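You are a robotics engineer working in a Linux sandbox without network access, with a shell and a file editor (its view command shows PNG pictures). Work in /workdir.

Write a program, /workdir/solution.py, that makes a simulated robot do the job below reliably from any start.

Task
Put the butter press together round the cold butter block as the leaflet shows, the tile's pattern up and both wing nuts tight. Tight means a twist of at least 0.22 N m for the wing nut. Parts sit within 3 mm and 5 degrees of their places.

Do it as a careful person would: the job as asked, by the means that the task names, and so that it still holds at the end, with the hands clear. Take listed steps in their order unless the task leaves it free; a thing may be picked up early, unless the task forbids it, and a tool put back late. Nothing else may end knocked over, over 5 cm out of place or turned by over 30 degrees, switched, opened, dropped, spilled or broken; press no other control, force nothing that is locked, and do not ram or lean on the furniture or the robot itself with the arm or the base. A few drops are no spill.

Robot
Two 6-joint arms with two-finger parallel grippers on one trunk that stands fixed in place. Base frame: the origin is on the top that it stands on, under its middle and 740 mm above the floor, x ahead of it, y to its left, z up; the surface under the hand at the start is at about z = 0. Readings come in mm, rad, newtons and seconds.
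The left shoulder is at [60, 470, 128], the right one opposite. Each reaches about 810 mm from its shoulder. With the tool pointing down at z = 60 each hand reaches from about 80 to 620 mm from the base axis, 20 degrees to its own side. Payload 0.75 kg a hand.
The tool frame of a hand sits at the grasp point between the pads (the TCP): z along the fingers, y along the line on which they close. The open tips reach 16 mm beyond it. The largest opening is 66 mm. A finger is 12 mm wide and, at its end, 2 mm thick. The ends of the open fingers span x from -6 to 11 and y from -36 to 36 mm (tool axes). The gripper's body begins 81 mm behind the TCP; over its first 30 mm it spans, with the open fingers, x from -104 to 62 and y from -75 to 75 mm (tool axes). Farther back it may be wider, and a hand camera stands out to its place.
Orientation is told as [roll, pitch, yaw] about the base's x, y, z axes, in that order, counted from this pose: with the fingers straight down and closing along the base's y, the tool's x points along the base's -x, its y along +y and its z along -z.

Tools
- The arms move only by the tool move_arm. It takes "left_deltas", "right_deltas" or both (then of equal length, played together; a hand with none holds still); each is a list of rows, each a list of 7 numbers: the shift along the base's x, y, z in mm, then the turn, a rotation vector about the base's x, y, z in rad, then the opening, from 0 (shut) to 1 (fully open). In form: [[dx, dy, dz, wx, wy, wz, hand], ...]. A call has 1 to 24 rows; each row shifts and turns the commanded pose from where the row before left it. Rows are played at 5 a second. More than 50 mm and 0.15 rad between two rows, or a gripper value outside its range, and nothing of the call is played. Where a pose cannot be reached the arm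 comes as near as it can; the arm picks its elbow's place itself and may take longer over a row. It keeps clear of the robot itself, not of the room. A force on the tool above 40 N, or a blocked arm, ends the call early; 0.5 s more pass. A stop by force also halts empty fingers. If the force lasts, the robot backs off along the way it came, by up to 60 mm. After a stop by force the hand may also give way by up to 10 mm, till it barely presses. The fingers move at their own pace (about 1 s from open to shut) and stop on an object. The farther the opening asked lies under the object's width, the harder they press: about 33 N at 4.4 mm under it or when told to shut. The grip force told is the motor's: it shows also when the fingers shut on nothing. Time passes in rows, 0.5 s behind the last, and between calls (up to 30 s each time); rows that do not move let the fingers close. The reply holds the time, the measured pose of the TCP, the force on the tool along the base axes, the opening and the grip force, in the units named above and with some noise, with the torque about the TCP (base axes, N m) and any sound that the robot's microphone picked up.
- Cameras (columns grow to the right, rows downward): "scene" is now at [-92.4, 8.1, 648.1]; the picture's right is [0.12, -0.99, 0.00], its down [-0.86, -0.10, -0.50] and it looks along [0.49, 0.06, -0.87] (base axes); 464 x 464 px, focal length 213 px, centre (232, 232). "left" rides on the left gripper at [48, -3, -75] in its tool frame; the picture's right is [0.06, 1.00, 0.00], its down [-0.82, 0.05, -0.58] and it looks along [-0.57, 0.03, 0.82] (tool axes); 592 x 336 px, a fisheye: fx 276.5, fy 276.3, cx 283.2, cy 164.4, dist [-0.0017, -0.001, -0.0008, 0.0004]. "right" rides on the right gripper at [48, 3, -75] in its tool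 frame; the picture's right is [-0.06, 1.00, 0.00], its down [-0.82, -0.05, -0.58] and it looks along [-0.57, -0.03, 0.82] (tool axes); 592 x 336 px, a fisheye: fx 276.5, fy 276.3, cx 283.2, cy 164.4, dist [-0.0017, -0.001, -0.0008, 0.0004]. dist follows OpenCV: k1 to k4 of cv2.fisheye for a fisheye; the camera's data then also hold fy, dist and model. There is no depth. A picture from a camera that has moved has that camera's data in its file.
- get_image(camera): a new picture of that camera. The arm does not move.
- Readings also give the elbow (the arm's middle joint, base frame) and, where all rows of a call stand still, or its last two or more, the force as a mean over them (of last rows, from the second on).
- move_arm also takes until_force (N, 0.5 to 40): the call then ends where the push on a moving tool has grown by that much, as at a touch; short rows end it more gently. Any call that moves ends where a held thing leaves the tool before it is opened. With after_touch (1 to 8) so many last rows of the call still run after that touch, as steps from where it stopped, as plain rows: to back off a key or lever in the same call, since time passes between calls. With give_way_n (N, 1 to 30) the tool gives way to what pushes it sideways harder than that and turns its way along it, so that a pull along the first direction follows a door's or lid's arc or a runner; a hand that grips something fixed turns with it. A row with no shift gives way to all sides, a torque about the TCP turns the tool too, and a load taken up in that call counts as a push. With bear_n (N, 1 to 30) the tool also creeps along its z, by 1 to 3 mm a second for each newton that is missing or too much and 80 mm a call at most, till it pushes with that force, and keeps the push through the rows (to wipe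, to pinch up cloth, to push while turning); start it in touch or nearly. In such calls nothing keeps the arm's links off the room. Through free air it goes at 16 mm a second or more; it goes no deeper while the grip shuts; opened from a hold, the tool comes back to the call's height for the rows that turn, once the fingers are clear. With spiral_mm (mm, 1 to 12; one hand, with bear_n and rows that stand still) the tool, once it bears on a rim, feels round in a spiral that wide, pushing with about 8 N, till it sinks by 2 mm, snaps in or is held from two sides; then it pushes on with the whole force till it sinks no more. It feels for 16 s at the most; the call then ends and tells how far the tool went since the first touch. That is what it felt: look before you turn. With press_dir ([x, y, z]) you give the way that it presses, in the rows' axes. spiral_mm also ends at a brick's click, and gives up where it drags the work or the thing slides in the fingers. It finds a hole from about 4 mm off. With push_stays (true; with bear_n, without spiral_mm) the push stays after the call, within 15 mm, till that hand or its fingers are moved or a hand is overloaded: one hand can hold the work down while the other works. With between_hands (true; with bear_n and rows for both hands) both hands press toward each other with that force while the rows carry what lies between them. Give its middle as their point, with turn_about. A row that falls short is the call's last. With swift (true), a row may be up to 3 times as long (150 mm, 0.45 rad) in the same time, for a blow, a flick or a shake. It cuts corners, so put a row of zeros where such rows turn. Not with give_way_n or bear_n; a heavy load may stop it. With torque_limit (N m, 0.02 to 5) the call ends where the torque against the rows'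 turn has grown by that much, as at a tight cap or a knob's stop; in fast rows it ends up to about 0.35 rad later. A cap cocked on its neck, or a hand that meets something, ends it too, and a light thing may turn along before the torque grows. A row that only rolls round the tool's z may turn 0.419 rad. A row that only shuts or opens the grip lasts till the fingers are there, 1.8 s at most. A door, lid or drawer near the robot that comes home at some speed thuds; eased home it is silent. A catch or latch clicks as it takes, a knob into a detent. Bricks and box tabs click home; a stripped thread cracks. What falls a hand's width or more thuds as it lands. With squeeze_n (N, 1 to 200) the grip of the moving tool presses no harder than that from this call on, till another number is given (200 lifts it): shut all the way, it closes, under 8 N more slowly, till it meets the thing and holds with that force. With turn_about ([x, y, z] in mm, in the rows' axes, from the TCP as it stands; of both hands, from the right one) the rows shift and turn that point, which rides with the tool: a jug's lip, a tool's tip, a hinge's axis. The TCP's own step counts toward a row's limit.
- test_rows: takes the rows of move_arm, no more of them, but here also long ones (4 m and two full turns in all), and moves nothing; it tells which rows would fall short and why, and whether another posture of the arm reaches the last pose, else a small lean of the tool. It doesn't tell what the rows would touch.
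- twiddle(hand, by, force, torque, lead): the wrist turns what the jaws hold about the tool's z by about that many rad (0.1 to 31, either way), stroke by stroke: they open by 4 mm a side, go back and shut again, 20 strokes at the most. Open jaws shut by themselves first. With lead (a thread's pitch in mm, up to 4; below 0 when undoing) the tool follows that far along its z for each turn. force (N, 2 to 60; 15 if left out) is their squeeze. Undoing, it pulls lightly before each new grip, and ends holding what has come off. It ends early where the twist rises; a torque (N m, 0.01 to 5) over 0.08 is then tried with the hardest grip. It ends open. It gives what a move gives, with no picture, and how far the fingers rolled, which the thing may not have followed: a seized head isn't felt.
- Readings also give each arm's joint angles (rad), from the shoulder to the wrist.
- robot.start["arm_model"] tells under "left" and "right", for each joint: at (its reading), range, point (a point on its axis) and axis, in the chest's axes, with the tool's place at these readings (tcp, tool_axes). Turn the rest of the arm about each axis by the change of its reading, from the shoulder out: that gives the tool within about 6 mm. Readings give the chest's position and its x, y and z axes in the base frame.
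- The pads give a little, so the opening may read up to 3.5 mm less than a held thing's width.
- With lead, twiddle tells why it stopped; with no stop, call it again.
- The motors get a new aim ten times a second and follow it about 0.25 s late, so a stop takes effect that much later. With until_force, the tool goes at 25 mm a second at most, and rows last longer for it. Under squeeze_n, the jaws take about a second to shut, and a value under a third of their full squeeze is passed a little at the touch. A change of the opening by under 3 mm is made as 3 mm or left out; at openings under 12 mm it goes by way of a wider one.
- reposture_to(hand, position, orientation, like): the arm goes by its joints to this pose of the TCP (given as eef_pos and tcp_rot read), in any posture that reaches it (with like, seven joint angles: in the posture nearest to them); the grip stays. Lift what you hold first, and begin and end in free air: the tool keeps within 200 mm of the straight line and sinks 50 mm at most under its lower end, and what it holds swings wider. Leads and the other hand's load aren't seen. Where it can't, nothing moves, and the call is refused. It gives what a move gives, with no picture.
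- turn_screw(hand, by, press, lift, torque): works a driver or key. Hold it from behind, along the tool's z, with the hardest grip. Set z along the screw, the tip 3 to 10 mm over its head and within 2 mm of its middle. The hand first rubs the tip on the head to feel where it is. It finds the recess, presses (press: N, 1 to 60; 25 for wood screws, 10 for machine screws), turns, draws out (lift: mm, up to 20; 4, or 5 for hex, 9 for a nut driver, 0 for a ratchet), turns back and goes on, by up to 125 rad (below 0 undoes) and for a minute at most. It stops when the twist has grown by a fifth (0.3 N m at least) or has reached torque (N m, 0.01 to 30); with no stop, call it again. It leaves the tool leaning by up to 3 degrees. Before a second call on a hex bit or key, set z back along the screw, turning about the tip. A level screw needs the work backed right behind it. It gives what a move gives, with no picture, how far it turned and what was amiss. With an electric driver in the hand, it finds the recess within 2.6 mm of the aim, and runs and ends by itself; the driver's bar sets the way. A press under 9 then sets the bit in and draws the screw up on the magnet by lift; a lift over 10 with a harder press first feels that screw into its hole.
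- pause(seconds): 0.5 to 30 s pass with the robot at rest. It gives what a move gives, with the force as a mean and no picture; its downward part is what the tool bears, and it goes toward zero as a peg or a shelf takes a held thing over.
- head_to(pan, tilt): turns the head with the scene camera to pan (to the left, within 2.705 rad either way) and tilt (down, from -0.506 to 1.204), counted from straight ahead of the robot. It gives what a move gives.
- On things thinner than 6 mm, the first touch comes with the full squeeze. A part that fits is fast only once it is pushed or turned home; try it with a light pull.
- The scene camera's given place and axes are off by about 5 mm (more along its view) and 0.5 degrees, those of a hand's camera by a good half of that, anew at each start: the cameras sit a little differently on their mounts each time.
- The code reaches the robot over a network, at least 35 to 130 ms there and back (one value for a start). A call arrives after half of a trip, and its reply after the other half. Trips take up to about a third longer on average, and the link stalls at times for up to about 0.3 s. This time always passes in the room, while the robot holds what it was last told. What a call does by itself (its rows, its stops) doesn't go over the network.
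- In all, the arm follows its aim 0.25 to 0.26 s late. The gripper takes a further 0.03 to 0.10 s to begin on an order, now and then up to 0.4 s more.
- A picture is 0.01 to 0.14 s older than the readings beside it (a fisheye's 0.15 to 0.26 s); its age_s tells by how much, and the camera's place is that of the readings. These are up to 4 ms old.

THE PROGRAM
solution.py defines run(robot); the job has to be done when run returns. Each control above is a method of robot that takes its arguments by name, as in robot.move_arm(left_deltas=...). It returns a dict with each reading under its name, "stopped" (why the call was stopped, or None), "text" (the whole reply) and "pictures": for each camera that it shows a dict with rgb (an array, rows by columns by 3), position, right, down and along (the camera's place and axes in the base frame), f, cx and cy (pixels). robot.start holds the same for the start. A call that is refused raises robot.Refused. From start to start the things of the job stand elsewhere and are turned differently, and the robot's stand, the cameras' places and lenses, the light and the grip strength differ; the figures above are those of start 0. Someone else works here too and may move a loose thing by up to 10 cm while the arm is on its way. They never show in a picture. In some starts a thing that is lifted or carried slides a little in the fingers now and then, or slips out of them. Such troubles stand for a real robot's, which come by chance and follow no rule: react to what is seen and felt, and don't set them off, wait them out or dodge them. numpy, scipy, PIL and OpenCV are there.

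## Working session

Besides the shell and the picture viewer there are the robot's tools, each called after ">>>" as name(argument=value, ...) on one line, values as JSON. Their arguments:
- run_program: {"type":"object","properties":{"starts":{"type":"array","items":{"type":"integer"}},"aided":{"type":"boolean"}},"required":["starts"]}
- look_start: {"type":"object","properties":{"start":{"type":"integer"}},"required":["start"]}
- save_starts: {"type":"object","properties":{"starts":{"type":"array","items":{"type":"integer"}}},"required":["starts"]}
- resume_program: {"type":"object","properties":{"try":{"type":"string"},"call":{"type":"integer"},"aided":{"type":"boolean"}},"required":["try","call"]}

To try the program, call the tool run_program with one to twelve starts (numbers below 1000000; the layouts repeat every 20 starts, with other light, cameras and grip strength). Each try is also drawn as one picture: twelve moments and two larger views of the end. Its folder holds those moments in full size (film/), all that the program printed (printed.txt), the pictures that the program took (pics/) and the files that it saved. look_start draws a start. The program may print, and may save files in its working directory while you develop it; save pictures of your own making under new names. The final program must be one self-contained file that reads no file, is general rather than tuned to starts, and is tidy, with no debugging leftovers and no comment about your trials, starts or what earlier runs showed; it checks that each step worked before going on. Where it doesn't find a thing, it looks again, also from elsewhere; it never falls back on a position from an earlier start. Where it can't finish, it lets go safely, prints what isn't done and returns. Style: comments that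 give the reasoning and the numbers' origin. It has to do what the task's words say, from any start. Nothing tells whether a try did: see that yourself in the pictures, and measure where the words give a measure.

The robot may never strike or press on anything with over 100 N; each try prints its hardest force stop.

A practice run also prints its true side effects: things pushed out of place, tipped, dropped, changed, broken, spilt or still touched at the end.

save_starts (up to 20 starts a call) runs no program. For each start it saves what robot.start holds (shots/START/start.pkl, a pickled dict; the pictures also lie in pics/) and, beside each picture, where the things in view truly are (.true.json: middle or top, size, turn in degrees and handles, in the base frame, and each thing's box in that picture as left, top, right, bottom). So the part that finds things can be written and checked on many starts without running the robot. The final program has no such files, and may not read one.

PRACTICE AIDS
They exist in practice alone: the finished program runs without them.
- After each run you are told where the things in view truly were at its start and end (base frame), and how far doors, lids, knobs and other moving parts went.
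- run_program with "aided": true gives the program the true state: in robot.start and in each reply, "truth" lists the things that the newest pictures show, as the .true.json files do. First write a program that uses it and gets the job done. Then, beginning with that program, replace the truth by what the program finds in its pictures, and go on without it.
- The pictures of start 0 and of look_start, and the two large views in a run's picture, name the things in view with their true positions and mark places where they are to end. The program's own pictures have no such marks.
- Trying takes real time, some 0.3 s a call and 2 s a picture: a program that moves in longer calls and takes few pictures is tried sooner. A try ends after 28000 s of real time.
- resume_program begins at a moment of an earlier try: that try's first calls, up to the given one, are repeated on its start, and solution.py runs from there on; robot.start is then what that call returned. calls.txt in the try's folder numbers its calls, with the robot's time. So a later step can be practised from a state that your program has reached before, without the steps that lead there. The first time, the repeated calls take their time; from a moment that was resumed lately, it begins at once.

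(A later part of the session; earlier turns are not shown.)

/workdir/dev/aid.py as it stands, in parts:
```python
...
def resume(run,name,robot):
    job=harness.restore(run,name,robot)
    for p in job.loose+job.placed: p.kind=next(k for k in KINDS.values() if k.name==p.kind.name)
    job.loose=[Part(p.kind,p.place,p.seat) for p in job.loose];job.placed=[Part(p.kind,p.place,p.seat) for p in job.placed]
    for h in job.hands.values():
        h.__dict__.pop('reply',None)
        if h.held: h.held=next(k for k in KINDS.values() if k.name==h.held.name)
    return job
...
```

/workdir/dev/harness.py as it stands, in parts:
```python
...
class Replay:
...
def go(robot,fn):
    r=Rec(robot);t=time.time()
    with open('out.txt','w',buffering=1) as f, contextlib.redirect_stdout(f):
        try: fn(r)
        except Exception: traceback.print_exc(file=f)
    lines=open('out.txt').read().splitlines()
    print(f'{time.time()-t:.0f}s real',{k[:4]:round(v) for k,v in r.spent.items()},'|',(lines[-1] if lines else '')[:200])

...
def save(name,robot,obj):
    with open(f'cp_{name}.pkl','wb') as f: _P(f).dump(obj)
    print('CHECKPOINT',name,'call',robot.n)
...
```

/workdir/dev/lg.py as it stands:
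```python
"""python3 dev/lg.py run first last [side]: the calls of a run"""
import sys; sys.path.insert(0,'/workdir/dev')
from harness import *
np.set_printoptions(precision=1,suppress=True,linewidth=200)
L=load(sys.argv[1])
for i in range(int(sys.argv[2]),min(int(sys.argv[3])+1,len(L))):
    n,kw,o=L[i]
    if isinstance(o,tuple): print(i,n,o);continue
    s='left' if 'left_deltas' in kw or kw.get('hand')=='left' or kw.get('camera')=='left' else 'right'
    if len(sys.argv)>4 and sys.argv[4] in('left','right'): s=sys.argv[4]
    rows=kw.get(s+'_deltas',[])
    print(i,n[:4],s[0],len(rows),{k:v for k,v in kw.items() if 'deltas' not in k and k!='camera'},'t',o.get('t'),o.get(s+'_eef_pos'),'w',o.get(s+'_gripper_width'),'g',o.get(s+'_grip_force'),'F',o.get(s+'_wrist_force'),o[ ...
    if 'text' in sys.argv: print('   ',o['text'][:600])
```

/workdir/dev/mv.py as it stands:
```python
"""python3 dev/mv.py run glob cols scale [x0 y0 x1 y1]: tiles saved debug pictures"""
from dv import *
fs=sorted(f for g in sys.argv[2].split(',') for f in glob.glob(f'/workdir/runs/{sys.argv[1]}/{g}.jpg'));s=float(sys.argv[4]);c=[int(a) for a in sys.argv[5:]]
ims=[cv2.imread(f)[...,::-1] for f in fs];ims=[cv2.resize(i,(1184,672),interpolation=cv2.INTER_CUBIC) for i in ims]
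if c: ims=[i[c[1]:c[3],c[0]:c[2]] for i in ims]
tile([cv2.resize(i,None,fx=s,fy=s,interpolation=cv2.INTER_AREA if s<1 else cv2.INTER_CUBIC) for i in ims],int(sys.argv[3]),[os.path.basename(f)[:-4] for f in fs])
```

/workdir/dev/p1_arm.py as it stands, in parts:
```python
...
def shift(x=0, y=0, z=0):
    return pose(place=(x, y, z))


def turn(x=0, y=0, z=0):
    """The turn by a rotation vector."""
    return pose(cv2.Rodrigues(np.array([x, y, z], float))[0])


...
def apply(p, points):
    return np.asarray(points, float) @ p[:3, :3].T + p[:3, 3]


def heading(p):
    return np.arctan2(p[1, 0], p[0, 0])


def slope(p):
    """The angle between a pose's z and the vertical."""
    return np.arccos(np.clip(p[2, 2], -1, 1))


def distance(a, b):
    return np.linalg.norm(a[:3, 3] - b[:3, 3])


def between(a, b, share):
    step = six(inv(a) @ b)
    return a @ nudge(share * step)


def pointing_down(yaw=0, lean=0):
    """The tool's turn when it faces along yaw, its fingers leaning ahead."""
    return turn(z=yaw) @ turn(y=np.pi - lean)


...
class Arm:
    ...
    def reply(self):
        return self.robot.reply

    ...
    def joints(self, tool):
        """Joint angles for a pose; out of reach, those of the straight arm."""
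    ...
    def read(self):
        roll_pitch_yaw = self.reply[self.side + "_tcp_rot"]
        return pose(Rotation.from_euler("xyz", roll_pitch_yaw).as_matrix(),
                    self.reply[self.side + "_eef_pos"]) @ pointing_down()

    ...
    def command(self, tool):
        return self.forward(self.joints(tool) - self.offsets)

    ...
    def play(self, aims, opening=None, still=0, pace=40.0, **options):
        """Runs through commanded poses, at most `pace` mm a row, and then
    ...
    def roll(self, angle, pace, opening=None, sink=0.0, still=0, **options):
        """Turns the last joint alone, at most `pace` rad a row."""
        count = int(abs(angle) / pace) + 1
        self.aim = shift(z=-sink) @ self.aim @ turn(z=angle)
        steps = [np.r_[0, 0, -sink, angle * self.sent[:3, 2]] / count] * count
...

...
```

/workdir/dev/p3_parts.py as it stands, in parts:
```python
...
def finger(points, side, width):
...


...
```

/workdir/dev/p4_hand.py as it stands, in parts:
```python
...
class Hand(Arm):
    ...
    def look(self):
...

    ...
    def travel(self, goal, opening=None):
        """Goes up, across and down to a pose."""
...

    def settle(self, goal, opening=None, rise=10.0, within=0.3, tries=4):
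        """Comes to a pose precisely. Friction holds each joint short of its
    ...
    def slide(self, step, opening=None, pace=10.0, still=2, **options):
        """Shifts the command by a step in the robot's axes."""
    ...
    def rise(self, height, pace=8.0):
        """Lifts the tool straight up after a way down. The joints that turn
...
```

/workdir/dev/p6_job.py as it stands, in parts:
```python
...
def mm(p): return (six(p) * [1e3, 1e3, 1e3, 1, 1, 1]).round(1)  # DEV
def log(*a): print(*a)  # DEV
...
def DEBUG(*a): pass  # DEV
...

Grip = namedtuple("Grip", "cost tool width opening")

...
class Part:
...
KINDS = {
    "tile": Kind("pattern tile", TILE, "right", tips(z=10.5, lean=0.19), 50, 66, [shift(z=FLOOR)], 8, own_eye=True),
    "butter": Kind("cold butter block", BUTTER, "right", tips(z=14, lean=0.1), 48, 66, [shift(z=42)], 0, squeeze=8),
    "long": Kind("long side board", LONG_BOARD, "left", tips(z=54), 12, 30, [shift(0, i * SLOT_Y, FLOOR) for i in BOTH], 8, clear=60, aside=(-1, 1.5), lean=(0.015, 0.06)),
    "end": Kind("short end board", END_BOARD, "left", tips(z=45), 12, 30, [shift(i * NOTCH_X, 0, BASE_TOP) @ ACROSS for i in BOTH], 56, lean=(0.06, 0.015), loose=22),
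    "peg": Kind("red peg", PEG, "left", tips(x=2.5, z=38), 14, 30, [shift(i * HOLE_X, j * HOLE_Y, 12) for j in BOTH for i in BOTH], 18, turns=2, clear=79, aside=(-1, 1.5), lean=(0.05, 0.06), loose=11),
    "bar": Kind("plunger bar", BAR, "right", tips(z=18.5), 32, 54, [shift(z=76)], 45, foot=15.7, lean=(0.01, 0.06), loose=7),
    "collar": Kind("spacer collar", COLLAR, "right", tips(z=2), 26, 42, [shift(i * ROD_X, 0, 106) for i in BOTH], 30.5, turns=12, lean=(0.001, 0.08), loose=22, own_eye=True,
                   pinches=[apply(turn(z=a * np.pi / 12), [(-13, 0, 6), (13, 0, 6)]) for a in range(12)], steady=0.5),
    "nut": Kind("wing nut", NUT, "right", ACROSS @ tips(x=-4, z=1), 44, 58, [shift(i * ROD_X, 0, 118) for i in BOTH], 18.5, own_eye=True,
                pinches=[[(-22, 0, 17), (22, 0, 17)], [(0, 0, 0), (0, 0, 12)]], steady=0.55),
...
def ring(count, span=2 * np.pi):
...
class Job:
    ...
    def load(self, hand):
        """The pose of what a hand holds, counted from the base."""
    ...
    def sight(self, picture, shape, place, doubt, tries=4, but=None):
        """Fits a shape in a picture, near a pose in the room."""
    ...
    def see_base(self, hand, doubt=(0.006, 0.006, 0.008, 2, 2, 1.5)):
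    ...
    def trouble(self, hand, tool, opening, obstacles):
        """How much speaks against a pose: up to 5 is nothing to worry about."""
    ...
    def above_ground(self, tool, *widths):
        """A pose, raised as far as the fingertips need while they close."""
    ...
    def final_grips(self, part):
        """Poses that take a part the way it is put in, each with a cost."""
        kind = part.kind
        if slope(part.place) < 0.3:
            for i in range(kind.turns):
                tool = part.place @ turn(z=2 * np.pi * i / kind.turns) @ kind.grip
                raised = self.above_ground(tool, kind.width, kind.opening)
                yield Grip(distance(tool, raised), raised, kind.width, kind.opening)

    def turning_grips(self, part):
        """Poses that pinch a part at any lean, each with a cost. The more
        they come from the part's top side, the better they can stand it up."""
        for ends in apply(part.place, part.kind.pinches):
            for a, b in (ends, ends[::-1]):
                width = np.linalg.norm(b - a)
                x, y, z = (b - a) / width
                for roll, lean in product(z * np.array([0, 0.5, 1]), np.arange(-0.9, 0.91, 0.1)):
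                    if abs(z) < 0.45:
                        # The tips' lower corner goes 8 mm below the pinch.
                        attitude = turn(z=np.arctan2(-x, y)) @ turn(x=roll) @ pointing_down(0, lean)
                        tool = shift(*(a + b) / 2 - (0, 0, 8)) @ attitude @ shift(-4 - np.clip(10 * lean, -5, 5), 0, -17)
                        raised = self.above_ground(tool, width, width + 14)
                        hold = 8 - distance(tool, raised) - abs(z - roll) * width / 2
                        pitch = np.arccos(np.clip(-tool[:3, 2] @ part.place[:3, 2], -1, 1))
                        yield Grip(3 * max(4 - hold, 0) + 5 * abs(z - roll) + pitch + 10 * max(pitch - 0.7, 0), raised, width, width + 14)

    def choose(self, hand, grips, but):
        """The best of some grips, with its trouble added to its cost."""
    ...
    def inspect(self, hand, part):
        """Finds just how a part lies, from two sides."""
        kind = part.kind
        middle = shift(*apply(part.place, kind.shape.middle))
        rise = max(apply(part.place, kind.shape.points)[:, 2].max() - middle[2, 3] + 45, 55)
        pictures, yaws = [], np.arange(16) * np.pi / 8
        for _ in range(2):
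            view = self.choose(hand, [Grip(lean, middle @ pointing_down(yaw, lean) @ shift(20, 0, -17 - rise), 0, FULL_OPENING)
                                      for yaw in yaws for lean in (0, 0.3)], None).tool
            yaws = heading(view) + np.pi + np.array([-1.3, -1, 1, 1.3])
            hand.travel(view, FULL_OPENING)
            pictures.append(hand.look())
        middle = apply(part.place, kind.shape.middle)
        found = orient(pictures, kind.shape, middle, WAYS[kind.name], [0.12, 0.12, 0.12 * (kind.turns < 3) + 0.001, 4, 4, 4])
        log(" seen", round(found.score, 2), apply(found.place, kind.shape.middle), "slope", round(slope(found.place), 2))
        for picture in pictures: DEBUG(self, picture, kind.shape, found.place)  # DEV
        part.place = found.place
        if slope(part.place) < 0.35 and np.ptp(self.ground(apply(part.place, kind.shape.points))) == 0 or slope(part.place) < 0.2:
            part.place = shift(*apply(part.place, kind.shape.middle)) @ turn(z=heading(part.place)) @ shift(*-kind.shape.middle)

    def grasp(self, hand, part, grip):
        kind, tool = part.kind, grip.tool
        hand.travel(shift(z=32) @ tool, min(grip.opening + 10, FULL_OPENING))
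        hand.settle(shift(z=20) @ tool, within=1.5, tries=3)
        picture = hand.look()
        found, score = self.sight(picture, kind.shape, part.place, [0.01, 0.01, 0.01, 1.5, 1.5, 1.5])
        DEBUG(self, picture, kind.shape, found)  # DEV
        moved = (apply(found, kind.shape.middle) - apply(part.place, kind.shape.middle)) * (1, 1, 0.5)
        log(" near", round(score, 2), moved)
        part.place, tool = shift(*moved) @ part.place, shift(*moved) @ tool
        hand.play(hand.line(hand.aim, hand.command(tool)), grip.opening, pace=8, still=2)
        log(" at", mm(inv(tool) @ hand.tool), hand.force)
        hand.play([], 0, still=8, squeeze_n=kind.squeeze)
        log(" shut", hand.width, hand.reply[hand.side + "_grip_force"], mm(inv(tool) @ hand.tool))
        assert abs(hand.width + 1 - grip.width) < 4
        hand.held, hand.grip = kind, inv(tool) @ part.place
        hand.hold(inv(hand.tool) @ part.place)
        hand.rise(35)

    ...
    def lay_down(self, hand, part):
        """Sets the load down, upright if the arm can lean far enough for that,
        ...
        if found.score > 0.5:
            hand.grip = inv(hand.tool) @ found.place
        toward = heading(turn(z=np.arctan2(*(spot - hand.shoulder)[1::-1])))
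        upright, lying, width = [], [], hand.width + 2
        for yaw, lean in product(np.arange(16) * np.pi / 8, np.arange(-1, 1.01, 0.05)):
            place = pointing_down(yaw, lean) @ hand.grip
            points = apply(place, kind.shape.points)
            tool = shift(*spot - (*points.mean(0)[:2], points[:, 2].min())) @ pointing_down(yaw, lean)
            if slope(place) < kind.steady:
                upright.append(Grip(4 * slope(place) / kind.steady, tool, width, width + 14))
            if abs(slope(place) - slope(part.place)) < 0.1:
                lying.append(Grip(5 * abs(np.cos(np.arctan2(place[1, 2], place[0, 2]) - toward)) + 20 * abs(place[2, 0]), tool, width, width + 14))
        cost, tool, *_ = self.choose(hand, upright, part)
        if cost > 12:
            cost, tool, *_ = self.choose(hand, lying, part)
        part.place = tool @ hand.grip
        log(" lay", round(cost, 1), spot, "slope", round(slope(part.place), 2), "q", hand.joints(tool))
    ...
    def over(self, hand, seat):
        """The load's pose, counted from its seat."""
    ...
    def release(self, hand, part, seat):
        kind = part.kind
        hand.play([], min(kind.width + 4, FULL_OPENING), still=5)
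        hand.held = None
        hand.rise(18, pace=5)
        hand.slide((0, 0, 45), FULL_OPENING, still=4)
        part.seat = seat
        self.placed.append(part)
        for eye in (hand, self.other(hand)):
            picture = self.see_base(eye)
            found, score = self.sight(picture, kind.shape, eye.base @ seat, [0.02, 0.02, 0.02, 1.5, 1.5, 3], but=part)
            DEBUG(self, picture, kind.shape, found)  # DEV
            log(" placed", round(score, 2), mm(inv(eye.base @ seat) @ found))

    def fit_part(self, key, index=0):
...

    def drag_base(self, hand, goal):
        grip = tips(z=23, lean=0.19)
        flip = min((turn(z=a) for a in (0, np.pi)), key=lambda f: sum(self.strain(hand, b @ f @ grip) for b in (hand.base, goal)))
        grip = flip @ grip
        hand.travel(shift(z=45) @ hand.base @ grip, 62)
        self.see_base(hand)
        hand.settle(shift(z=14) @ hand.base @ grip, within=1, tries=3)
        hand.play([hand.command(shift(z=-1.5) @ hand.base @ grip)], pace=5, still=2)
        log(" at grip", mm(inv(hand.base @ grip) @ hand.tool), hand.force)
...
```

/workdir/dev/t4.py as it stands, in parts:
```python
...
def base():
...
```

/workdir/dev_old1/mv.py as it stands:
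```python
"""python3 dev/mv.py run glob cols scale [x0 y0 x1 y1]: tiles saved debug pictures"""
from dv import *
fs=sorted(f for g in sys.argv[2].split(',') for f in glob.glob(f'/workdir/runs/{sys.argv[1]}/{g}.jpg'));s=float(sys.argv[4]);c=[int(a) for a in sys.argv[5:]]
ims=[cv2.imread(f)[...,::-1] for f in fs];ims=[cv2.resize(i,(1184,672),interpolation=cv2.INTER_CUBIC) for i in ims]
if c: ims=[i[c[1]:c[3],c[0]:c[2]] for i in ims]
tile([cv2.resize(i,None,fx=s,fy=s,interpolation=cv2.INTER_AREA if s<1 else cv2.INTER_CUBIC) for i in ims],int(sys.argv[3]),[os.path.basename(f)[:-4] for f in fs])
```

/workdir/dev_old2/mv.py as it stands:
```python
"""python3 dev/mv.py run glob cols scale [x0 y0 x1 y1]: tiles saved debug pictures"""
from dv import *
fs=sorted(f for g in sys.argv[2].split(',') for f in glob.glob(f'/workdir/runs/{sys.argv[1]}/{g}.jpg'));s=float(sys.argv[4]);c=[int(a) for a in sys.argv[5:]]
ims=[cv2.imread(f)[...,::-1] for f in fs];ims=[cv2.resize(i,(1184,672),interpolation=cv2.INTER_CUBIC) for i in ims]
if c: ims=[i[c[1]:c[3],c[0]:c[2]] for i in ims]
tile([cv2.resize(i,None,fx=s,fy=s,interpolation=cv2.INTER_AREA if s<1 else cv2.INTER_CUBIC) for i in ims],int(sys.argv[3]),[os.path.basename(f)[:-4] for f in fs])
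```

```bash
cd /workdir
python3 - <<'E'
s=open('dev/p6_job.py').read()
s=s.replace('''lean=(0.001, 0.08), loose=22, own_eye=True,''','''lean=(0.001, 0.08), loose=22, own_eye=True,''')
s=s.replace('''18.5, own_eye=True,''','''18.5, own_eye=True, loose=12, turns=12, lean=(0.001, 0.02),''')
s=s.replace("for i in range(kind.turns):\n                tool = part.place @ turn(z=2 * np.pi * i / kind.turns) @ kind.grip","for spin in ring(2 if kind.shape is NUT else kind.turns):\n                tool = part.place @ spin @ kind.grip")
s=s.replace("0.12 * (kind.turns < 3)","0.12 * (kind.shape is not COLLAR)")
s=s.replace('''        hand.play([], min(kind.width + 4, FULL_OPENING), still=5)
''','''        if kind.shape is NUT:
            seat = shift(*seat[:2, 3], self.load(hand)[2, 3]) @ turn(z=heading(self.load(hand)))
        hand.play([], min(kind.width + 4, FULL_OPENING), still=5)
''')
s=s.replace("    def drag_base(",'''    def see_nut(self, hand, part, doubt):
        picture = hand.look()
        found, score = self.sight(picture, NUT, hand.base @ part.seat, [0.01, 0.01, doubt, 1, 1, 2], but=part)
        DEBUG(self, picture, NUT, found)  # DEV
        seen = inv(hand.base) @ found
        log("  nut", round(score, 2), mm(inv(part.seat) @ seen), round(seen[2, 3] - 118, 1))
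        assert score > 0.5
        part.seat = shift(*seen[:3, 3]) @ turn(z=heading(seen))

    def screw(self, hand, part, lowest=-4.0):
        """Turns a nut down in half turns till it is tight or at a height."""
        obstacles = self.obstacles(hand, part)

        def tool_at(wrist):
            tool = hand.base @ part.seat @ part.kind.grip
            return tool @ turn(z=wrist - hand.joints(tool)[5])

        def start():
            return end - np.pi + (hand.joints(hand.base @ part.seat @ part.kind.grip)[5] - end + 0.3) % np.pi - 0.3

        end = min(np.arange(0.6, 2.7, 0.2), key=lambda end: sum(
            self.trouble(hand, tool_at(end - back), 56, obstacles) for back in np.linspace(0, 3.4, 8)))
        hand.travel(shift(z=40) @ tool_at(start()), 60)
        self.see_nut(hand, part, 0.15)
        hand.settle(shift(z=28) @ tool_at(start()), within=1, tries=3)
        for _ in range(24):
            hand.play([hand.command(tool_at(start()))], 56, pace=8, still=1)
            hand.play([], 0, still=3)
            assert hand.width > 36
            left = (part.seat[2, 3] - 118 - lowest) * 2 * np.pi / 1.25
            angle, before = min(end - start(), left), hand.tool
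            stopped = hand.roll(angle, 0.3 if part.seat[2, 3] > 120 else 0.08, sink=angle * 0.2, torque_limit=0.12)
            turned = (hand.joints(hand.tool) - hand.joints(before))[5]
            log(" stroke", round(angle, 2), round(turned, 2), hand.width, hand.force, hand.reply["right_torque"][2], stopped)
            part.seat = part.seat @ shift(z=-0.2 * turned) @ turn(z=-turned)
            if stopped:
                harness.save("snug", self.robot, self)  # DEV
                for k in range(20):
                    stopped = hand.roll(0.04, 0.05, still=2)
                    log("  ", round((hand.joints(hand.tool) - hand.joints(before))[5], 3), hand.width, hand.force, hand.reply["right_torque"][2], stopped, hand.reply.get("sound"))
                    if hand.reply["right_torque"][2] > 0.6: break
                stopped = True
            hand.play([], 56, still=3)
            if stopped or angle == left:
                break
            hand.roll(start() - hand.joints(hand.tool)[5], 0.4, still=2)
            self.see_nut(hand, part, 0.05)
            hand.aim = between(hand.aim, hand.read(), 0.8)
        hand.rise(35)

    def drag_base(''')
open('dev/p6_job.py','w').write(s)
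E
cat > solution.py <<'E'
import sys; sys.path.insert(0,'/workdir/dev')
from t31 import *
def tr(robot): return [(t['name'][0],t['centre'],t['yaw'],t['tilt']) for t in robot.last['truth'] if (t['name']=='wing nut' and t['centre'][2]>60) or t['name'] in('plunger bar',)]
def main(robot):
    job=resume('032_start17','snug',robot);R,L=job.hands['right'],job.hands['left'];R.aim=R.read();R.opening=56
    first=Part(KINDS['nut'],None,shift(100*np.sign(R.base[0,0]),0,118.5)@turn(z=heading(job.over(R,np.eye(4))@inv(R.grip)@inv(KINDS['nut'].grip))))
    job.placed.append(first);job.see_nut(R,first,.15);R.rise(35)
    job.fit_part('nut',int(R.base[0,0]<0));harness.save('second',robot,job);log(tr(robot))
    job.screw(R,job.placed[-1]);job.see_base(L);log(tr(robot))
    job.screw(R,first);job.see_base(L);log(tr(robot))
    job.screw(R,job.placed[-1]);job.see_base(L);log(tr(robot))
    print('done')
def run(robot): harness.go(robot,main)
E
```

```text
(no output)
```

>>> resume_program(try="033_start17", call=814, aided=true)

```text
start 17: the program ran to its end; ended at 1668 s after 72 calls; force stops 0; side effects: bp nut0 is still touched; picture: runs/034_start17/film.png
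truly, at the start (base frame, mm): butter press base middle [340.0, 10.0, 68.0], turned 167.0 degrees; pattern tile middle [145.0, -294.0, 10.0], turned 1.0 degrees; cold butter block middle [149.0, -202.0, 17.0], turned 146.0 degrees; long side board middle [254.0, 360.0, 40.0], turned -109.0 degrees; short end board middle [382.0, 351.0, 36.0], turned -109.0 degrees; spacer collar middle [481.0, -198.0, 14.0], turned 157.0 degrees; long side board middle [309.0, 342.0, 40.0], turned -109.0 degrees; short end board middle [353.0, 228.0, 36.0], turned -109.0 degrees; red peg middle [464.0, 357.0, 39.0], turned 71.0 degrees; red peg middle [453.0, 323.0, 39.0], turned 71.0 degrees; red peg middle [441.0, 289.0, 39.0], turned 71.0 degrees; red peg middle [430.0, 255.0, 39.0], turned 71.0 degrees; plunger bar middle [316.0, -312.0, 23.0], turned 92.0 degrees; wing nut middle [466.0, -251.0, 17.0], turned 140.0 degrees; wing nut middle [519.0, -385.0, 9.0], turned -39.0 degrees; green parts board middle [339.0, 300.0, 12.0], turned -109.0 degrees
truly, at the end (base frame, mm): butter press base middle [240.0, -8.0, 68.0], turned 170.0 degrees; long side board middle [246.0, 25.0, 54.0], turned -10.0 degrees; short end board middle [185.0, 1.0, 58.0], turned -100.0 degrees; spacer collar middle [141.0, 9.0, 112.0], turned 78.0 degrees; long side board middle [234.0, -42.0, 54.0], turned -10.0 degrees; short end board middle [295.0, -19.0, 58.0], turned -100.0 degrees; spacer collar middle [338.0, -25.0, 112.0], turned -120.0 degrees; red peg middle [265.0, 122.0, 7.0], turned 161.0 degrees; red peg middle [219.0, 53.0, 61.0], turned -89.0 degrees; red peg middle [269.0, 41.0, 61.0], turned -89.0 degrees; plunger bar middle [240.0, -9.0, 91.0], turned -10.0 degrees; wing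 nut middle [385.0, -358.0, 17.0], turned -152.0 degrees; wing nut middle [338.0, -26.0, 130.0], turned 125.0 degrees; green parts board middle [370.0, -322.0, 4.0], turned -90.0 degrees; green parts board middle [327.0, 304.0, 12.0], turned -108.0 degrees; butter press leaflet middle [640.0, -34.0, 133.0], turned -92.0 degrees
190s real {'get_': 11, 'move': 170} | AssertionError
```

```bash
cd /workdir; cat runs/034_start17/out.txt | cut -c1-200 | head -44; python3 dev/mv.py 034_start17 'm_*' 5 0.6 370 250 820 672
```

```text
  nut 0.7 [-3.9  6.3 19.8 -0.3  0.7 -0.1] 0.4
== nut 0 call 3
 seen 0.69 [ 469.17 -242.29   16.25] slope 1.57
 final inf
 turning 11.0 12.000000000000016 lean 0.3 roll 0.0 tips [ 467.21 -249.12    9.98]
 near 0.64 [ 0.37 -0.6   0.02]
 at [-6.5 -3.8 -1.2  1.   0.4 -0.7] [0.  0.4 4. ]
 shut 13.3 30.8 [-0.3 -6.4 -3.   1.2 -0.4 -0.7]
 in hand 0.77 [  -9.6  -58.9 -206.3    2.8    1.1   -0.8]
 lay 0.4 [ 391. -352.    8.] slope 1.56 q [ 0.31  0.22  2.15  0.09  0.37 -0.16]
 down [-2.7 -8.  -1.7 -1.   0.1 -1.6] [-4.5 -2.5 11.6]
 seen 0.7 [ 389.36 -351.14   15.19] slope 1.6
 final inf
 turning 10.3 12.00000000000001 lean -0.5 roll -0.03 tips [ 387.21 -358.62   11.34]
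 near 0.7 [-0.93  0.13  0.67]
 at [-3.1 -1.3 -6.7  0.   0.5 -0.9] [-1.5 -0.7  5.1]
 shut 12.5 30.9 [-2.9 -3.3 -7.7 -0.3  1.2 -1.8]
 in hand 0.84 [-20.   93.3 473.9  -2.5  -0.2   0. ]
 lay 1.2 [ 391. -352.    8.] slope 1.58 q [ 0.34  0.54  1.63 -0.01  1.22 -0.05]
 down [ 0.4 -5.7  3.2  0.6  0.6 -1.3] [1.2 0.9 1.4]
 seen 0.63 [ 390.51 -349.67   16.49] slope 1.59
 final inf
 turning 10.3 12.000000000000007 lean -0.1 roll -0.02 tips [ 393.26 -355.63    9.3 ]
 near 0.72 [-0.02  0.11  0.03]
 at [ 0.6  3.1 -0.2  0.4 -0.2 -0.9] [0.8 0.  1.5]
 shut 12.1 31.3 [ 2.6  2.9 -0.1  0.5 -0.2 -0.5]
 in hand 0.8 [-26.  -20.8 -44.2   0.4  -0.2  -0.6]
 lay 0.2 [ 391. -352.    8.] slope 1.55 q [ 0.32  0.31  1.96  0.02  0.72 -0.08]
 down [ 5.3 -0.2  0.4  0.7 -0.8 -0.9] [-0.2 -0.7  6.5]
 seen 0.68 [ 385.7  -349.85   15.27] slope 1.59
 final inf
 turning 10.3 12.000000000000012 lean -0.5 roll -0.02 tips [ 383.6  -357.37   11.15]
 near 0.73 [-0.75  0.22  0.6 ]
 at [-1.6  0.4 -1.1  1.2  0.7 -0.8] [ 0.8 -0.3  1.4]
 shut 16.4 30.7 [ 0.4  0.3 -1.1  1.1  0.6 -0.8]
Traceback (most recent call last):
  File "/workdir/dev/harness.py", line 42, in go
    try: fn(r)
         ~~^^^
  File "solution.py", line 8, in main
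    job.fit_part('nut',int(R.base[0,0]<0));harness.save('second',robot,job);log(tr(robot))
    ~~~~~~~~~~~~^^^^^^^^^^^^^^^^^^^^^^^^^^
  File "/workdir/dev/p6_job.py", line 366, in fit_part
    self.pick(hand, part)
```

View /workdir/v/a.png

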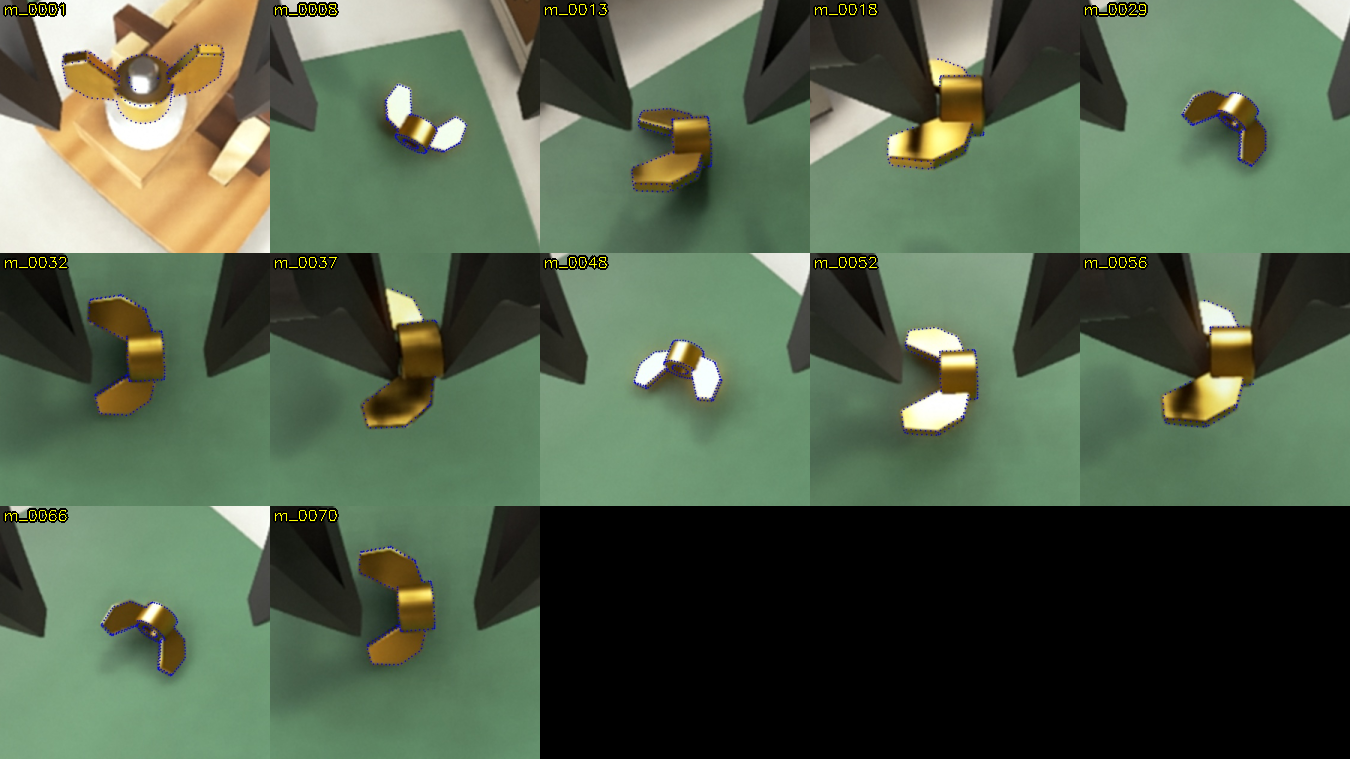

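```bash
cd /workdir
python3 - <<'E'
s=open('dev/p6_job.py').read()
s=s.replace('Grip = namedtuple("Grip", "cost tool width opening")','Grip = namedtuple("Grip", "cost tool width opening low", defaults=[False])\nROLLS, GENTLE = [0, 0.5, 1], 12')
s=s.replace("product(z * np.array([0, 0.5, 1]),","product(z * np.array(ROLLS),")
s=s.replace("raised = self.above_ground(tool, width, width + 14)","raised = self.above_ground(tool, width, width + 5)")
s=s.replace("hold = 8 - distance(tool, raised)","hold = 9.5 - distance(tool, raised)")
s=s.replace("yield Grip(3 * max(4 - hold, 0) + 5 * abs(z - roll) + pitch + 10 * max(pitch - 0.7, 0), raised, width, width + 14)","yield Grip(max(4 - hold, 0) ** 2 / 2 + 8 * abs(z - roll) + pitch + 10 * max(pitch - 0.7, 0), raised, width, width + 14, hold < 5)")
s=s.replace('''        hand.play([], 0, still=8, squeeze_n=kind.squeeze)
''','''        if grip.low:
            hand.play([], grip.width + 5, still=2)
            hand.play([], still=3, bear_n=2, press_dir=[0, 0, -1])
            log(" felt", mm(inv(tool) @ hand.tool), hand.force)
            hand.slide((0, 0, 2), still=0)
        hand.play([], 0, still=8, squeeze_n=GENTLE if grip.low else kind.squeeze)
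''')
s=s.replace("assert abs(hand.width + 1 - grip.width) < 4","assert abs(hand.width + 1 - grip.width) < 6")
s=s.replace("if slope(place) < kind.steady:","if slope(place) < kind.steady and not getattr(self, 'keep_lying', 0):")
open('dev/p6_job.py','w').write(s)
E
cat > solution.py <<'E'
import sys; sys.path.insert(0,'/workdir/dev')
from t31 import *
def main(robot):
    job=resume('032_start17','snug',robot);R,L=job.hands['right'],job.hands['left'];R.aim=R.sent=R.read();R.opening=66
    part=job.loose[0];part.place=shift(386,-350,3);part.kind.pinches=part.kind.pinches[:1];job.keep_lying=1
    for rolls,gentle in ((1,12),(.5,12),(1,200),(.5,200),(1.2,12),(0,12)):
        p6_job.ROLLS=[rolls];p6_job.GENTLE=gentle;log('==',rolls,gentle,robot.n)
        job.inspect(R,part);log(' roll',round(part.place[2,0],2))
        grip=job.choose(R,job.turning_grips(part),part)
        log(" turning", round(grip.cost, 1), grip.low, "lean", round(np.arcsin(-grip.tool[2, 0]), 2), "roll", round(grip.tool[2, 1], 2))
        try:
            job.grasp(R,part,grip);log(' lifted',R.width);assert R.width>30
            job.lay_down(R,part)
        except AssertionError:
            R.held=None;R.slide((0,0,50),66);R.look();t=[t for t in robot.last['truth'] if t['name']=='wing nut' and t['centre'][2]<60];log(' FAIL',t)
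            if t: part.place=shift(*np.add(t[0]['centre'],(1,8,0)))@shift(z=-12.5)
    print('done')
def run(robot): harness.go(robot,main)
E
python3 dev/lg.py 034_start17 60 67
```

```text
60 move r 5 {} t 1643.5 [391.9, -364.8, 24.7] w 20.3 g 0.1 F [-2.4, -2.0, 4.2]  
61 move r 2 {} t 1644.7 [393.0, -367.8, 24.9] w 28.1 g 0.1 F [-2.0, -3.5, 5.0]  
62 move r 8 {} t 1646.9 [391.2, -365.4, 64.5] w 28.1 g 0.0 F [-0.8, 0.5, -3.1]  
63 move r 12 {} t 1649.8 [370.6, -368.7, 88.4] w 65.9 g 0.1 F [0.2, -1.3, 2.4]  
64 get_ r 0 {} t None None w None g None F None  
65 move r 19 {} t 1654.3 [373.6, -349.5, 89.1] w 65.9 g 0.1 F [0.5, -0.6, 2.5]  
66 get_ r 0 {} t None None w None g None F None  
67 move r 20 {} t 1660.3 [395.7, -362.5, 55.4] w 35.9 g 0.0 F [0.5, 0.5, 2.2]  
```

>>> resume_program(try="034_start17", call=880, aided=true)

```text
start 17: the program ran to its end; ended at 1838 s after 86 calls; force stops 0; side effects: none; picture: runs/035_start17/film.png
truly, at the start (base frame, mm): butter press base middle [340.0, 10.0, 68.0], turned 167.0 degrees; pattern tile middle [145.0, -294.0, 10.0], turned 1.0 degrees; cold butter block middle [149.0, -202.0, 17.0], turned 146.0 degrees; long side board middle [254.0, 360.0, 40.0], turned -109.0 degrees; short end board middle [382.0, 351.0, 36.0], turned -109.0 degrees; spacer collar middle [481.0, -198.0, 14.0], turned 157.0 degrees; long side board middle [309.0, 342.0, 40.0], turned -109.0 degrees; short end board middle [353.0, 228.0, 36.0], turned -109.0 degrees; red peg middle [464.0, 357.0, 39.0], turned 71.0 degrees; red peg middle [453.0, 323.0, 39.0], turned 71.0 degrees; red peg middle [441.0, 289.0, 39.0], turned 71.0 degrees; red peg middle [430.0, 255.0, 39.0], turned 71.0 degrees; plunger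 bar middle [316.0, -312.0, 23.0], turned 92.0 degrees; wing nut middle [466.0, -251.0, 17.0], turned 140.0 degrees; wing nut middle [519.0, -385.0, 9.0], turned -39.0 degrees; green parts board middle [339.0, 300.0, 12.0], turned -109.0 degrees
truly, at the end (base frame, mm): butter press base middle [240.0, -8.0, 68.0], turned 170.0 degrees; long side board middle [246.0, 25.0, 54.0], turned -10.0 degrees; short end board middle [185.0, 1.0, 58.0], turned -100.0 degrees; spacer collar middle [141.0, 9.0, 112.0], turned 78.0 degrees; long side board middle [234.0, -42.0, 54.0], turned -10.0 degrees; short end board middle [295.0, -19.0, 58.0], turned -100.0 degrees; spacer collar middle [338.0, -25.0, 112.0], turned -120.0 degrees; red peg middle [265.0, 122.0, 7.0], turned 161.0 degrees; red peg middle [219.0, 53.0, 61.0], turned -89.0 degrees; red peg middle [269.0, 41.0, 61.0], turned -89.0 degrees; plunger bar middle [240.0, -9.0, 91.0], turned -10.0 degrees; wing nut middle [394.0, -381.0, 17.0], turned 31.0 degrees; wing nut middle [338.0, -26.0, 130.0], turned 125.0 degrees; green parts board middle [370.0, -322.0, 4.0], turned -90.0 degrees; green parts board middle [327.0, 304.0, 12.0], turned -108.0 degrees; butter press leaflet middle [640.0, -34.0, 133.0], turned -92.0 degrees
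187s real {'move': 165, 'get_': 12} | TypeError: 'NoneType' object is not subscriptable
```

```bash
cd /workdir; cat runs/035_start17/out.txt | cut -c1-200 | head -54; python3 dev/mv.py 035_start17 'm_*' 5 0.6 370 250 820 672
```

```text
== 1 12 0
 seen 0.69 [ 385.89 -349.98   15.14] slope 1.61
 roll -0.27
 turning 9.8 True lean -0.57 roll -0.27
 near 0.65 [ 0.08 -0.29  0.04]
 at [-5.2  1.2 -1.1  1.6 -2.  -1. ] [-2.8 -0.7  9.5]
 felt [-12.5   4.7 -18.8   1.2   2.2  -0.7] [-3.8 -1.5  2. ]
 shut 42.9 11.0 [-14.8  -2.4 -18.6   0.3   1.8  -1. ]
 lifted 42.9
 in hand 0.65 [-9.6 59.3 31.1 -1.2  2.1 -0.4]
 lay 1.6 [ 391. -352.    8.] slope 1.55 q [0.02 0.5  1.77 0.56 1.15 0.89]
 down [ 1.3 -3.9 -0.2  1.2  0.3 -0.6] [ 0.2 -1.2  3.8]
== 0.5 12 23
 seen 0.64 [ 393.43 -357.79   16.51] slope 2.07
 roll -0.0
 turning 8.7 False lean -0.7 roll -0.0
 near 0.61 [0.46 0.98 0.33]
 at [-4.8  1.4  0.4  1.3  0.1 -0.7] [-0.1 -1.8  4.4]
 shut 42.5 30.8 [-6.9  0.7  0.4  1.3  0.6 -0.5]
 lifted 42.5
 in hand 0.64 [-117.8   11.7   28.7   -2.    -7.5    2. ]
 lay 1.5 [ 391. -352.    8.] slope 2.0 q [-0.06  0.6   1.72  0.7   1.28  0.75]
 down [ -0.5   1.4 -11.5   0.9  -0.6   0.5] [ 0.5 -0.5  1.7]
== 1 200 41
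 seen 0.6 [ 392.94 -353.88   16.71] slope 2.07
 roll -0.01
 turning 8.7 False lean -0.7 roll -0.01
 near 0.61 [-0.01  0.62 -0.61]
 at [-3.4 -3.1 -3.4  1.7 -0.2 -1.6] [-0.6 -1.6  7.2]
 shut 42.5 31.0 [-12.1   2.6  -1.5   1.7   1.4  -1.3]
 lifted 42.5
 in hand 0.61 [-93.7   6.4  -4.8  -0.3  -0.7  -0.3]
 lay 0.9 [ 391. -352.    8.] slope 1.98 q [-0.04  0.59  1.75  0.67  1.23  0.77]
 down [ 2.3  4.2 -4.3  2.1 -0.3  0.5] [-0.5 -2.9  6.8]
== 0.5 200 61
 seen 0.63 [ 390.56 -351.99   16.68] slope 2.08
 roll 0.01
 turning 8.8 False lean -0.7 roll 0.0
 near 0.61 [ 0.09  0.7  -0.52]
 at [ 1.8 -0.7 -3.7  1.8 -0.5 -1.5] [ 1.1 -3.   6.8]
 shut 42.5 30.5 [-2.5  9.3 -1.5  2.3 -0.2 -0.7]
 lifted 42.5
 in hand 0.62 [-99.1  -8.3 -18.8  -0.2  -0.2  -0.8]
 lay 3.6 [ 391. -352.    8.] slope 2.02 q [-0.05  0.61  1.74  0.7   1.26  0.74]
 down [ -5.1  21.7 -25.9  14.1   3.3  -6.2] [-6.9  2.8 35.8]
== 1.2 12 81
 seen 0.33 [ 389.66 -362.33   16.09] slope 1.54
 roll 0.57
Traceback (most recent call last):
  File "/workdir/dev/harness.py", line 42, in go
    try: fn(r)
         ~~^^^
  File "solution.py", line 10, in main
    log(" turning", round(grip.cost, 1), grip.low, "lean", round(np.arcsin(-grip.tool[2, 0]), 2), "roll", round(grip.tool[2, 1], 2))
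```

```bash
cd /workdir; python3 dev/lg.py 035_start17 73 82 | cut -c1-200; cat > dev/t32.py <<'E'
from t31 import *
rp=harness.Replay('035_start17');job=resume('032_start17','snug',rp);R=job.hands['right']
for i,(n,kw,o) in enumerate(rp.log):
    if isinstance(o,dict) and 'right_deltas' in kw and o['right_eef_pos'][2]<32:
        rp.reply=o;T=R.tool;print(i,'lean',round(np.arcsin(-T[2,0]),2),'roll',round(T[2,1],2),'tip',apply(T,[finger(TIP_CORNERS,s,R.width) for s in BOTH])[...,2].min().round(1),'body',apply(T,BODY_CORNERS)[:,2].min().round(1),apply(T,(-104,0,-81)),R.force)
E
cd dev; python3 t32.py
```

```text
73 get_ r 0 {} t None None w None g None F None  
74 move r 12 {} t 1814.7 [388.9, -370.7, 148.1] w 0.0 g 23.3 F [-1.1, -0.3, 0.1] stopped in row 4 (right hand): the held thing left the tool; the commanded pose is now the measured one 
75 move r 9 {} t 1817.1 [389.3, -371.5, 34.1] w 0.0 g 23.4 F [-0.3, 0.7, 7.7]  
76 move r 7 {} t 1819.0 [388.8, -367.2, 30.4] w 0.0 g 23.3 F [0.0, 2.4, 14.8]  
77 move r 6 {} t 1820.8 [388.4, -365.8, 30.0] w 0.0 g 23.7 F [-6.9, 2.8, 35.8]  
78 move r 5 {} t 1823.0 [392.1, -369.5, 18.3] w 49.1 g 0.1 F [5.5, 5.0, 17.6]  
79 move r 2 {} t 1824.1 [395.2, -368.4, 18.6] w 56.2 g 0.0 F [7.4, 6.3, 15.2]  
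80 move r 8 {} t 1826.3 [383.7, -377.4, 47.1] w 58.1 g 0.1 F [-0.2, 0.6, -3.8]  
81 move r 2 {} t 1827.2 [384.7, -377.3, 57.8] w 58.1 g 0.0 F [-0.1, 0.8, -3.8]  
82 move r 24 {} t 1832.6 [370.3, -379.6, 127.8] w 65.9 g 0.1 F [0.3, -0.6, 1.9]  
20 lean -0.55 roll -0.0 tip 17.3 body 47.5 [ 447.02 -485.23   47.57] [ 0.2 -1.2  3.8]
21 lean -0.55 roll 0.0 tip 17.0 body 46.9 [ 446.58 -484.88   46.88] [0.4 0.7 2.2]
22 lean -0.55 roll 0.0 tip 16.2 body 46.0 [ 447.41 -484.48   46.07] [-0.3  0.4  2.2]
32 lean -0.7 roll 0.0 tip 10.2 body 18.6 [ 461.01 -485.67   18.62] [-0.1 -1.8  4.4]
33 lean -0.7 roll 0.0 tip 10.1 body 18.6 [ 461.26 -485.36   18.64] [ 0.4 -0.4  5.1]
38 lean -0.75 roll 0.01 tip 14.9 body 16.2 [ 449.4  -486.41   16.43] [ 0.5 -0.5  1.7]
39 lean -0.75 roll 0.01 tip 13.9 body 15.6 [ 448.6  -486.75   15.81] [ 1.6 -0.3  0.5]
40 lean -0.75 roll 0.01 tip 14.1 body 15.4 [ 448.42 -486.37   15.63] [-0.6  0.1  1.7]
52 lean -0.7 roll -0.0 tip 10.3 body 19.3 [ 450.32 -487.09   19.35] [-0.6 -1.6  7.2]
53 lean -0.7 roll 0.0 tip 10.0 body 18.2 [ 450.85 -486.62   18.36] [ 1.2 -1.6  5.5]
57 lean -0.69 roll 0.0 tip 18.7 body 28.2 [ 446.69 -487.87   28.26] [ 0.7 -0.4  2.6]
58 lean -0.7 roll 0.0 tip 10.2 body 18.2 [ 446.89 -485.2    18.21] [-0.5 -2.9  6.8]
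59 lean -0.71 roll -0.0 tip 10.1 body 17.5 [ 444.99 -486.1    17.6 ] [-1.3 -4.5 10.2]
60 lean -0.71 roll -0.01 tip 10.1 body 16.7 [ 443.35 -487.     16.94] [-6.2 -5.7 12.8]
70 lean -0.7 roll 0.0 tip 10.2 body 18.9 [ 448.01 -484.92   19.03] [ 1.1 -3.   6.8]
71 lean -0.71 roll 0.01 tip 10.0 body 17.2 [ 447.35 -484.19   17.42] [-1.3 -1.4  7.8]
76 lean -0.76 roll 0.0 tip 22.9 body 22.4 [ 447.71 -480.76   22.49] [ 0.   2.4 14.8]
77 lean -0.77 roll 0.02 tip 22.5 body 20.4 [ 449.72 -478.31   21.  ] [-6.9  2.8 35.8]
78 lean -0.75 roll 0.01 tip 10.1 body 11.2 [ 450.76 -483.63   11.66] [ 5.5  5.  17.6]
79 lean -0.75 roll 0.02 tip 10.2 body 11.4 [ 452.56 -483.2    12.12] [ 7.4  6.3 15.2]
```

```bash
cd /workdir
cat > solution.py <<'E'
import sys; sys.path.insert(0,'/workdir/dev')
from t31 import *
def tr(robot): return [(t['name'][0],t['centre'],t['yaw'],t['tilt']) for t in robot.last['truth'] if (t['name']=='wing nut' and t['centre'][2]>60) or t['name'] in('plunger bar',)]
def main(robot):
    job=resume('032_start17','snug',robot);R,L=job.hands['right'],job.hands['left'];R.aim=R.sent=R.read();R.opening=66
    job.loose[0].place=shift(395,-374,3)
    first=Part(KINDS['nut'],None,shift(100*np.sign(R.base[0,0]),0,118.4)@turn(z=np.radians(125+3)-heading(R.base)))
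    job.placed.append(first)
    c=shift(z=60)@R.read();q=R.joints(c)
    robot.reply=robot.reposture_to(hand='right',position=c[:3,3].tolist(),orientation=Rotation.from_matrix((c@inv(pointing_down()))[:3,:3]).as_euler('xyz').tolist(),like=[q[0],q[1],0,*q[2:]]);R.aim=R.sent=c
    job.fit_part('nut',int(R.base[0,0]<0));harness.save('second',robot,job);log(tr(robot))
    job.screw(R,job.placed[-1]);job.see_base(L);log(tr(robot))
    job.screw(R,first);job.see_base(L);log(tr(robot))
    job.screw(R,job.placed[-1]);job.see_base(L);log(tr(robot))
    print('done')
def run(robot): harness.go(robot,main)
E
```

```text
(no output)
```

>>> resume_program(try="035_start17", call=962, aided=true)

```text
start 17: the program ran to its end; ended at 1900 s after 31 calls; force stops 1, the hardest at 42 N; side effects: none; picture: runs/036_start17/film.png
truly, at the start (base frame, mm): butter press base middle [340.0, 10.0, 68.0], turned 167.0 degrees; pattern tile middle [145.0, -294.0, 10.0], turned 1.0 degrees; cold butter block middle [149.0, -202.0, 17.0], turned 146.0 degrees; long side board middle [254.0, 360.0, 40.0], turned -109.0 degrees; short end board middle [382.0, 351.0, 36.0], turned -109.0 degrees; spacer collar middle [481.0, -198.0, 14.0], turned 157.0 degrees; long side board middle [309.0, 342.0, 40.0], turned -109.0 degrees; short end board middle [353.0, 228.0, 36.0], turned -109.0 degrees; red peg middle [464.0, 357.0, 39.0], turned 71.0 degrees; red peg middle [453.0, 323.0, 39.0], turned 71.0 degrees; red peg middle [441.0, 289.0, 39.0], turned 71.0 degrees; red peg middle [430.0, 255.0, 39.0], turned 71.0 degrees; plunger bar middle [316.0, -312.0, 23.0], turned 92.0 degrees; wing nut middle [466.0, -251.0, 17.0], turned 140.0 degrees; wing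 nut middle [519.0, -385.0, 9.0], turned -39.0 degrees; green parts board middle [339.0, 300.0, 12.0], turned -109.0 degrees
truly, at the end (base frame, mm): butter press base middle [240.0, -8.0, 68.0], turned 170.0 degrees; long side board middle [246.0, 25.0, 54.0], turned -10.0 degrees; short end board middle [185.0, 1.0, 58.0], turned -100.0 degrees; spacer collar middle [141.0, 9.0, 112.0], turned 78.0 degrees; long side board middle [234.0, -42.0, 54.0], turned -10.0 degrees; short end board middle [295.0, -19.0, 58.0], turned -100.0 degrees; spacer collar middle [338.0, -25.0, 112.0], turned -120.0 degrees; red peg middle [265.0, 122.0, 7.0], turned 161.0 degrees; red peg middle [219.0, 53.0, 61.0], turned -89.0 degrees; red peg middle [269.0, 41.0, 61.0], turned -89.0 degrees; plunger bar middle [240.0, -9.0, 91.0], turned -10.0 degrees; wing nut middle [389.0, -381.0, 16.0], turned 72.0 degrees; wing nut middle [338.0, -26.0, 130.0], turned 125.0 degrees; green parts board middle [370.0, -322.0, 4.0], turned -90.0 degrees; green parts board middle [327.0, 304.0, 12.0], turned -108.0 degrees; butter press leaflet middle [640.0, -34.0, 133.0], turned -92.0 degrees
58s real {'repo': 1, 'move': 48, 'get_': 5} | AssertionError
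```

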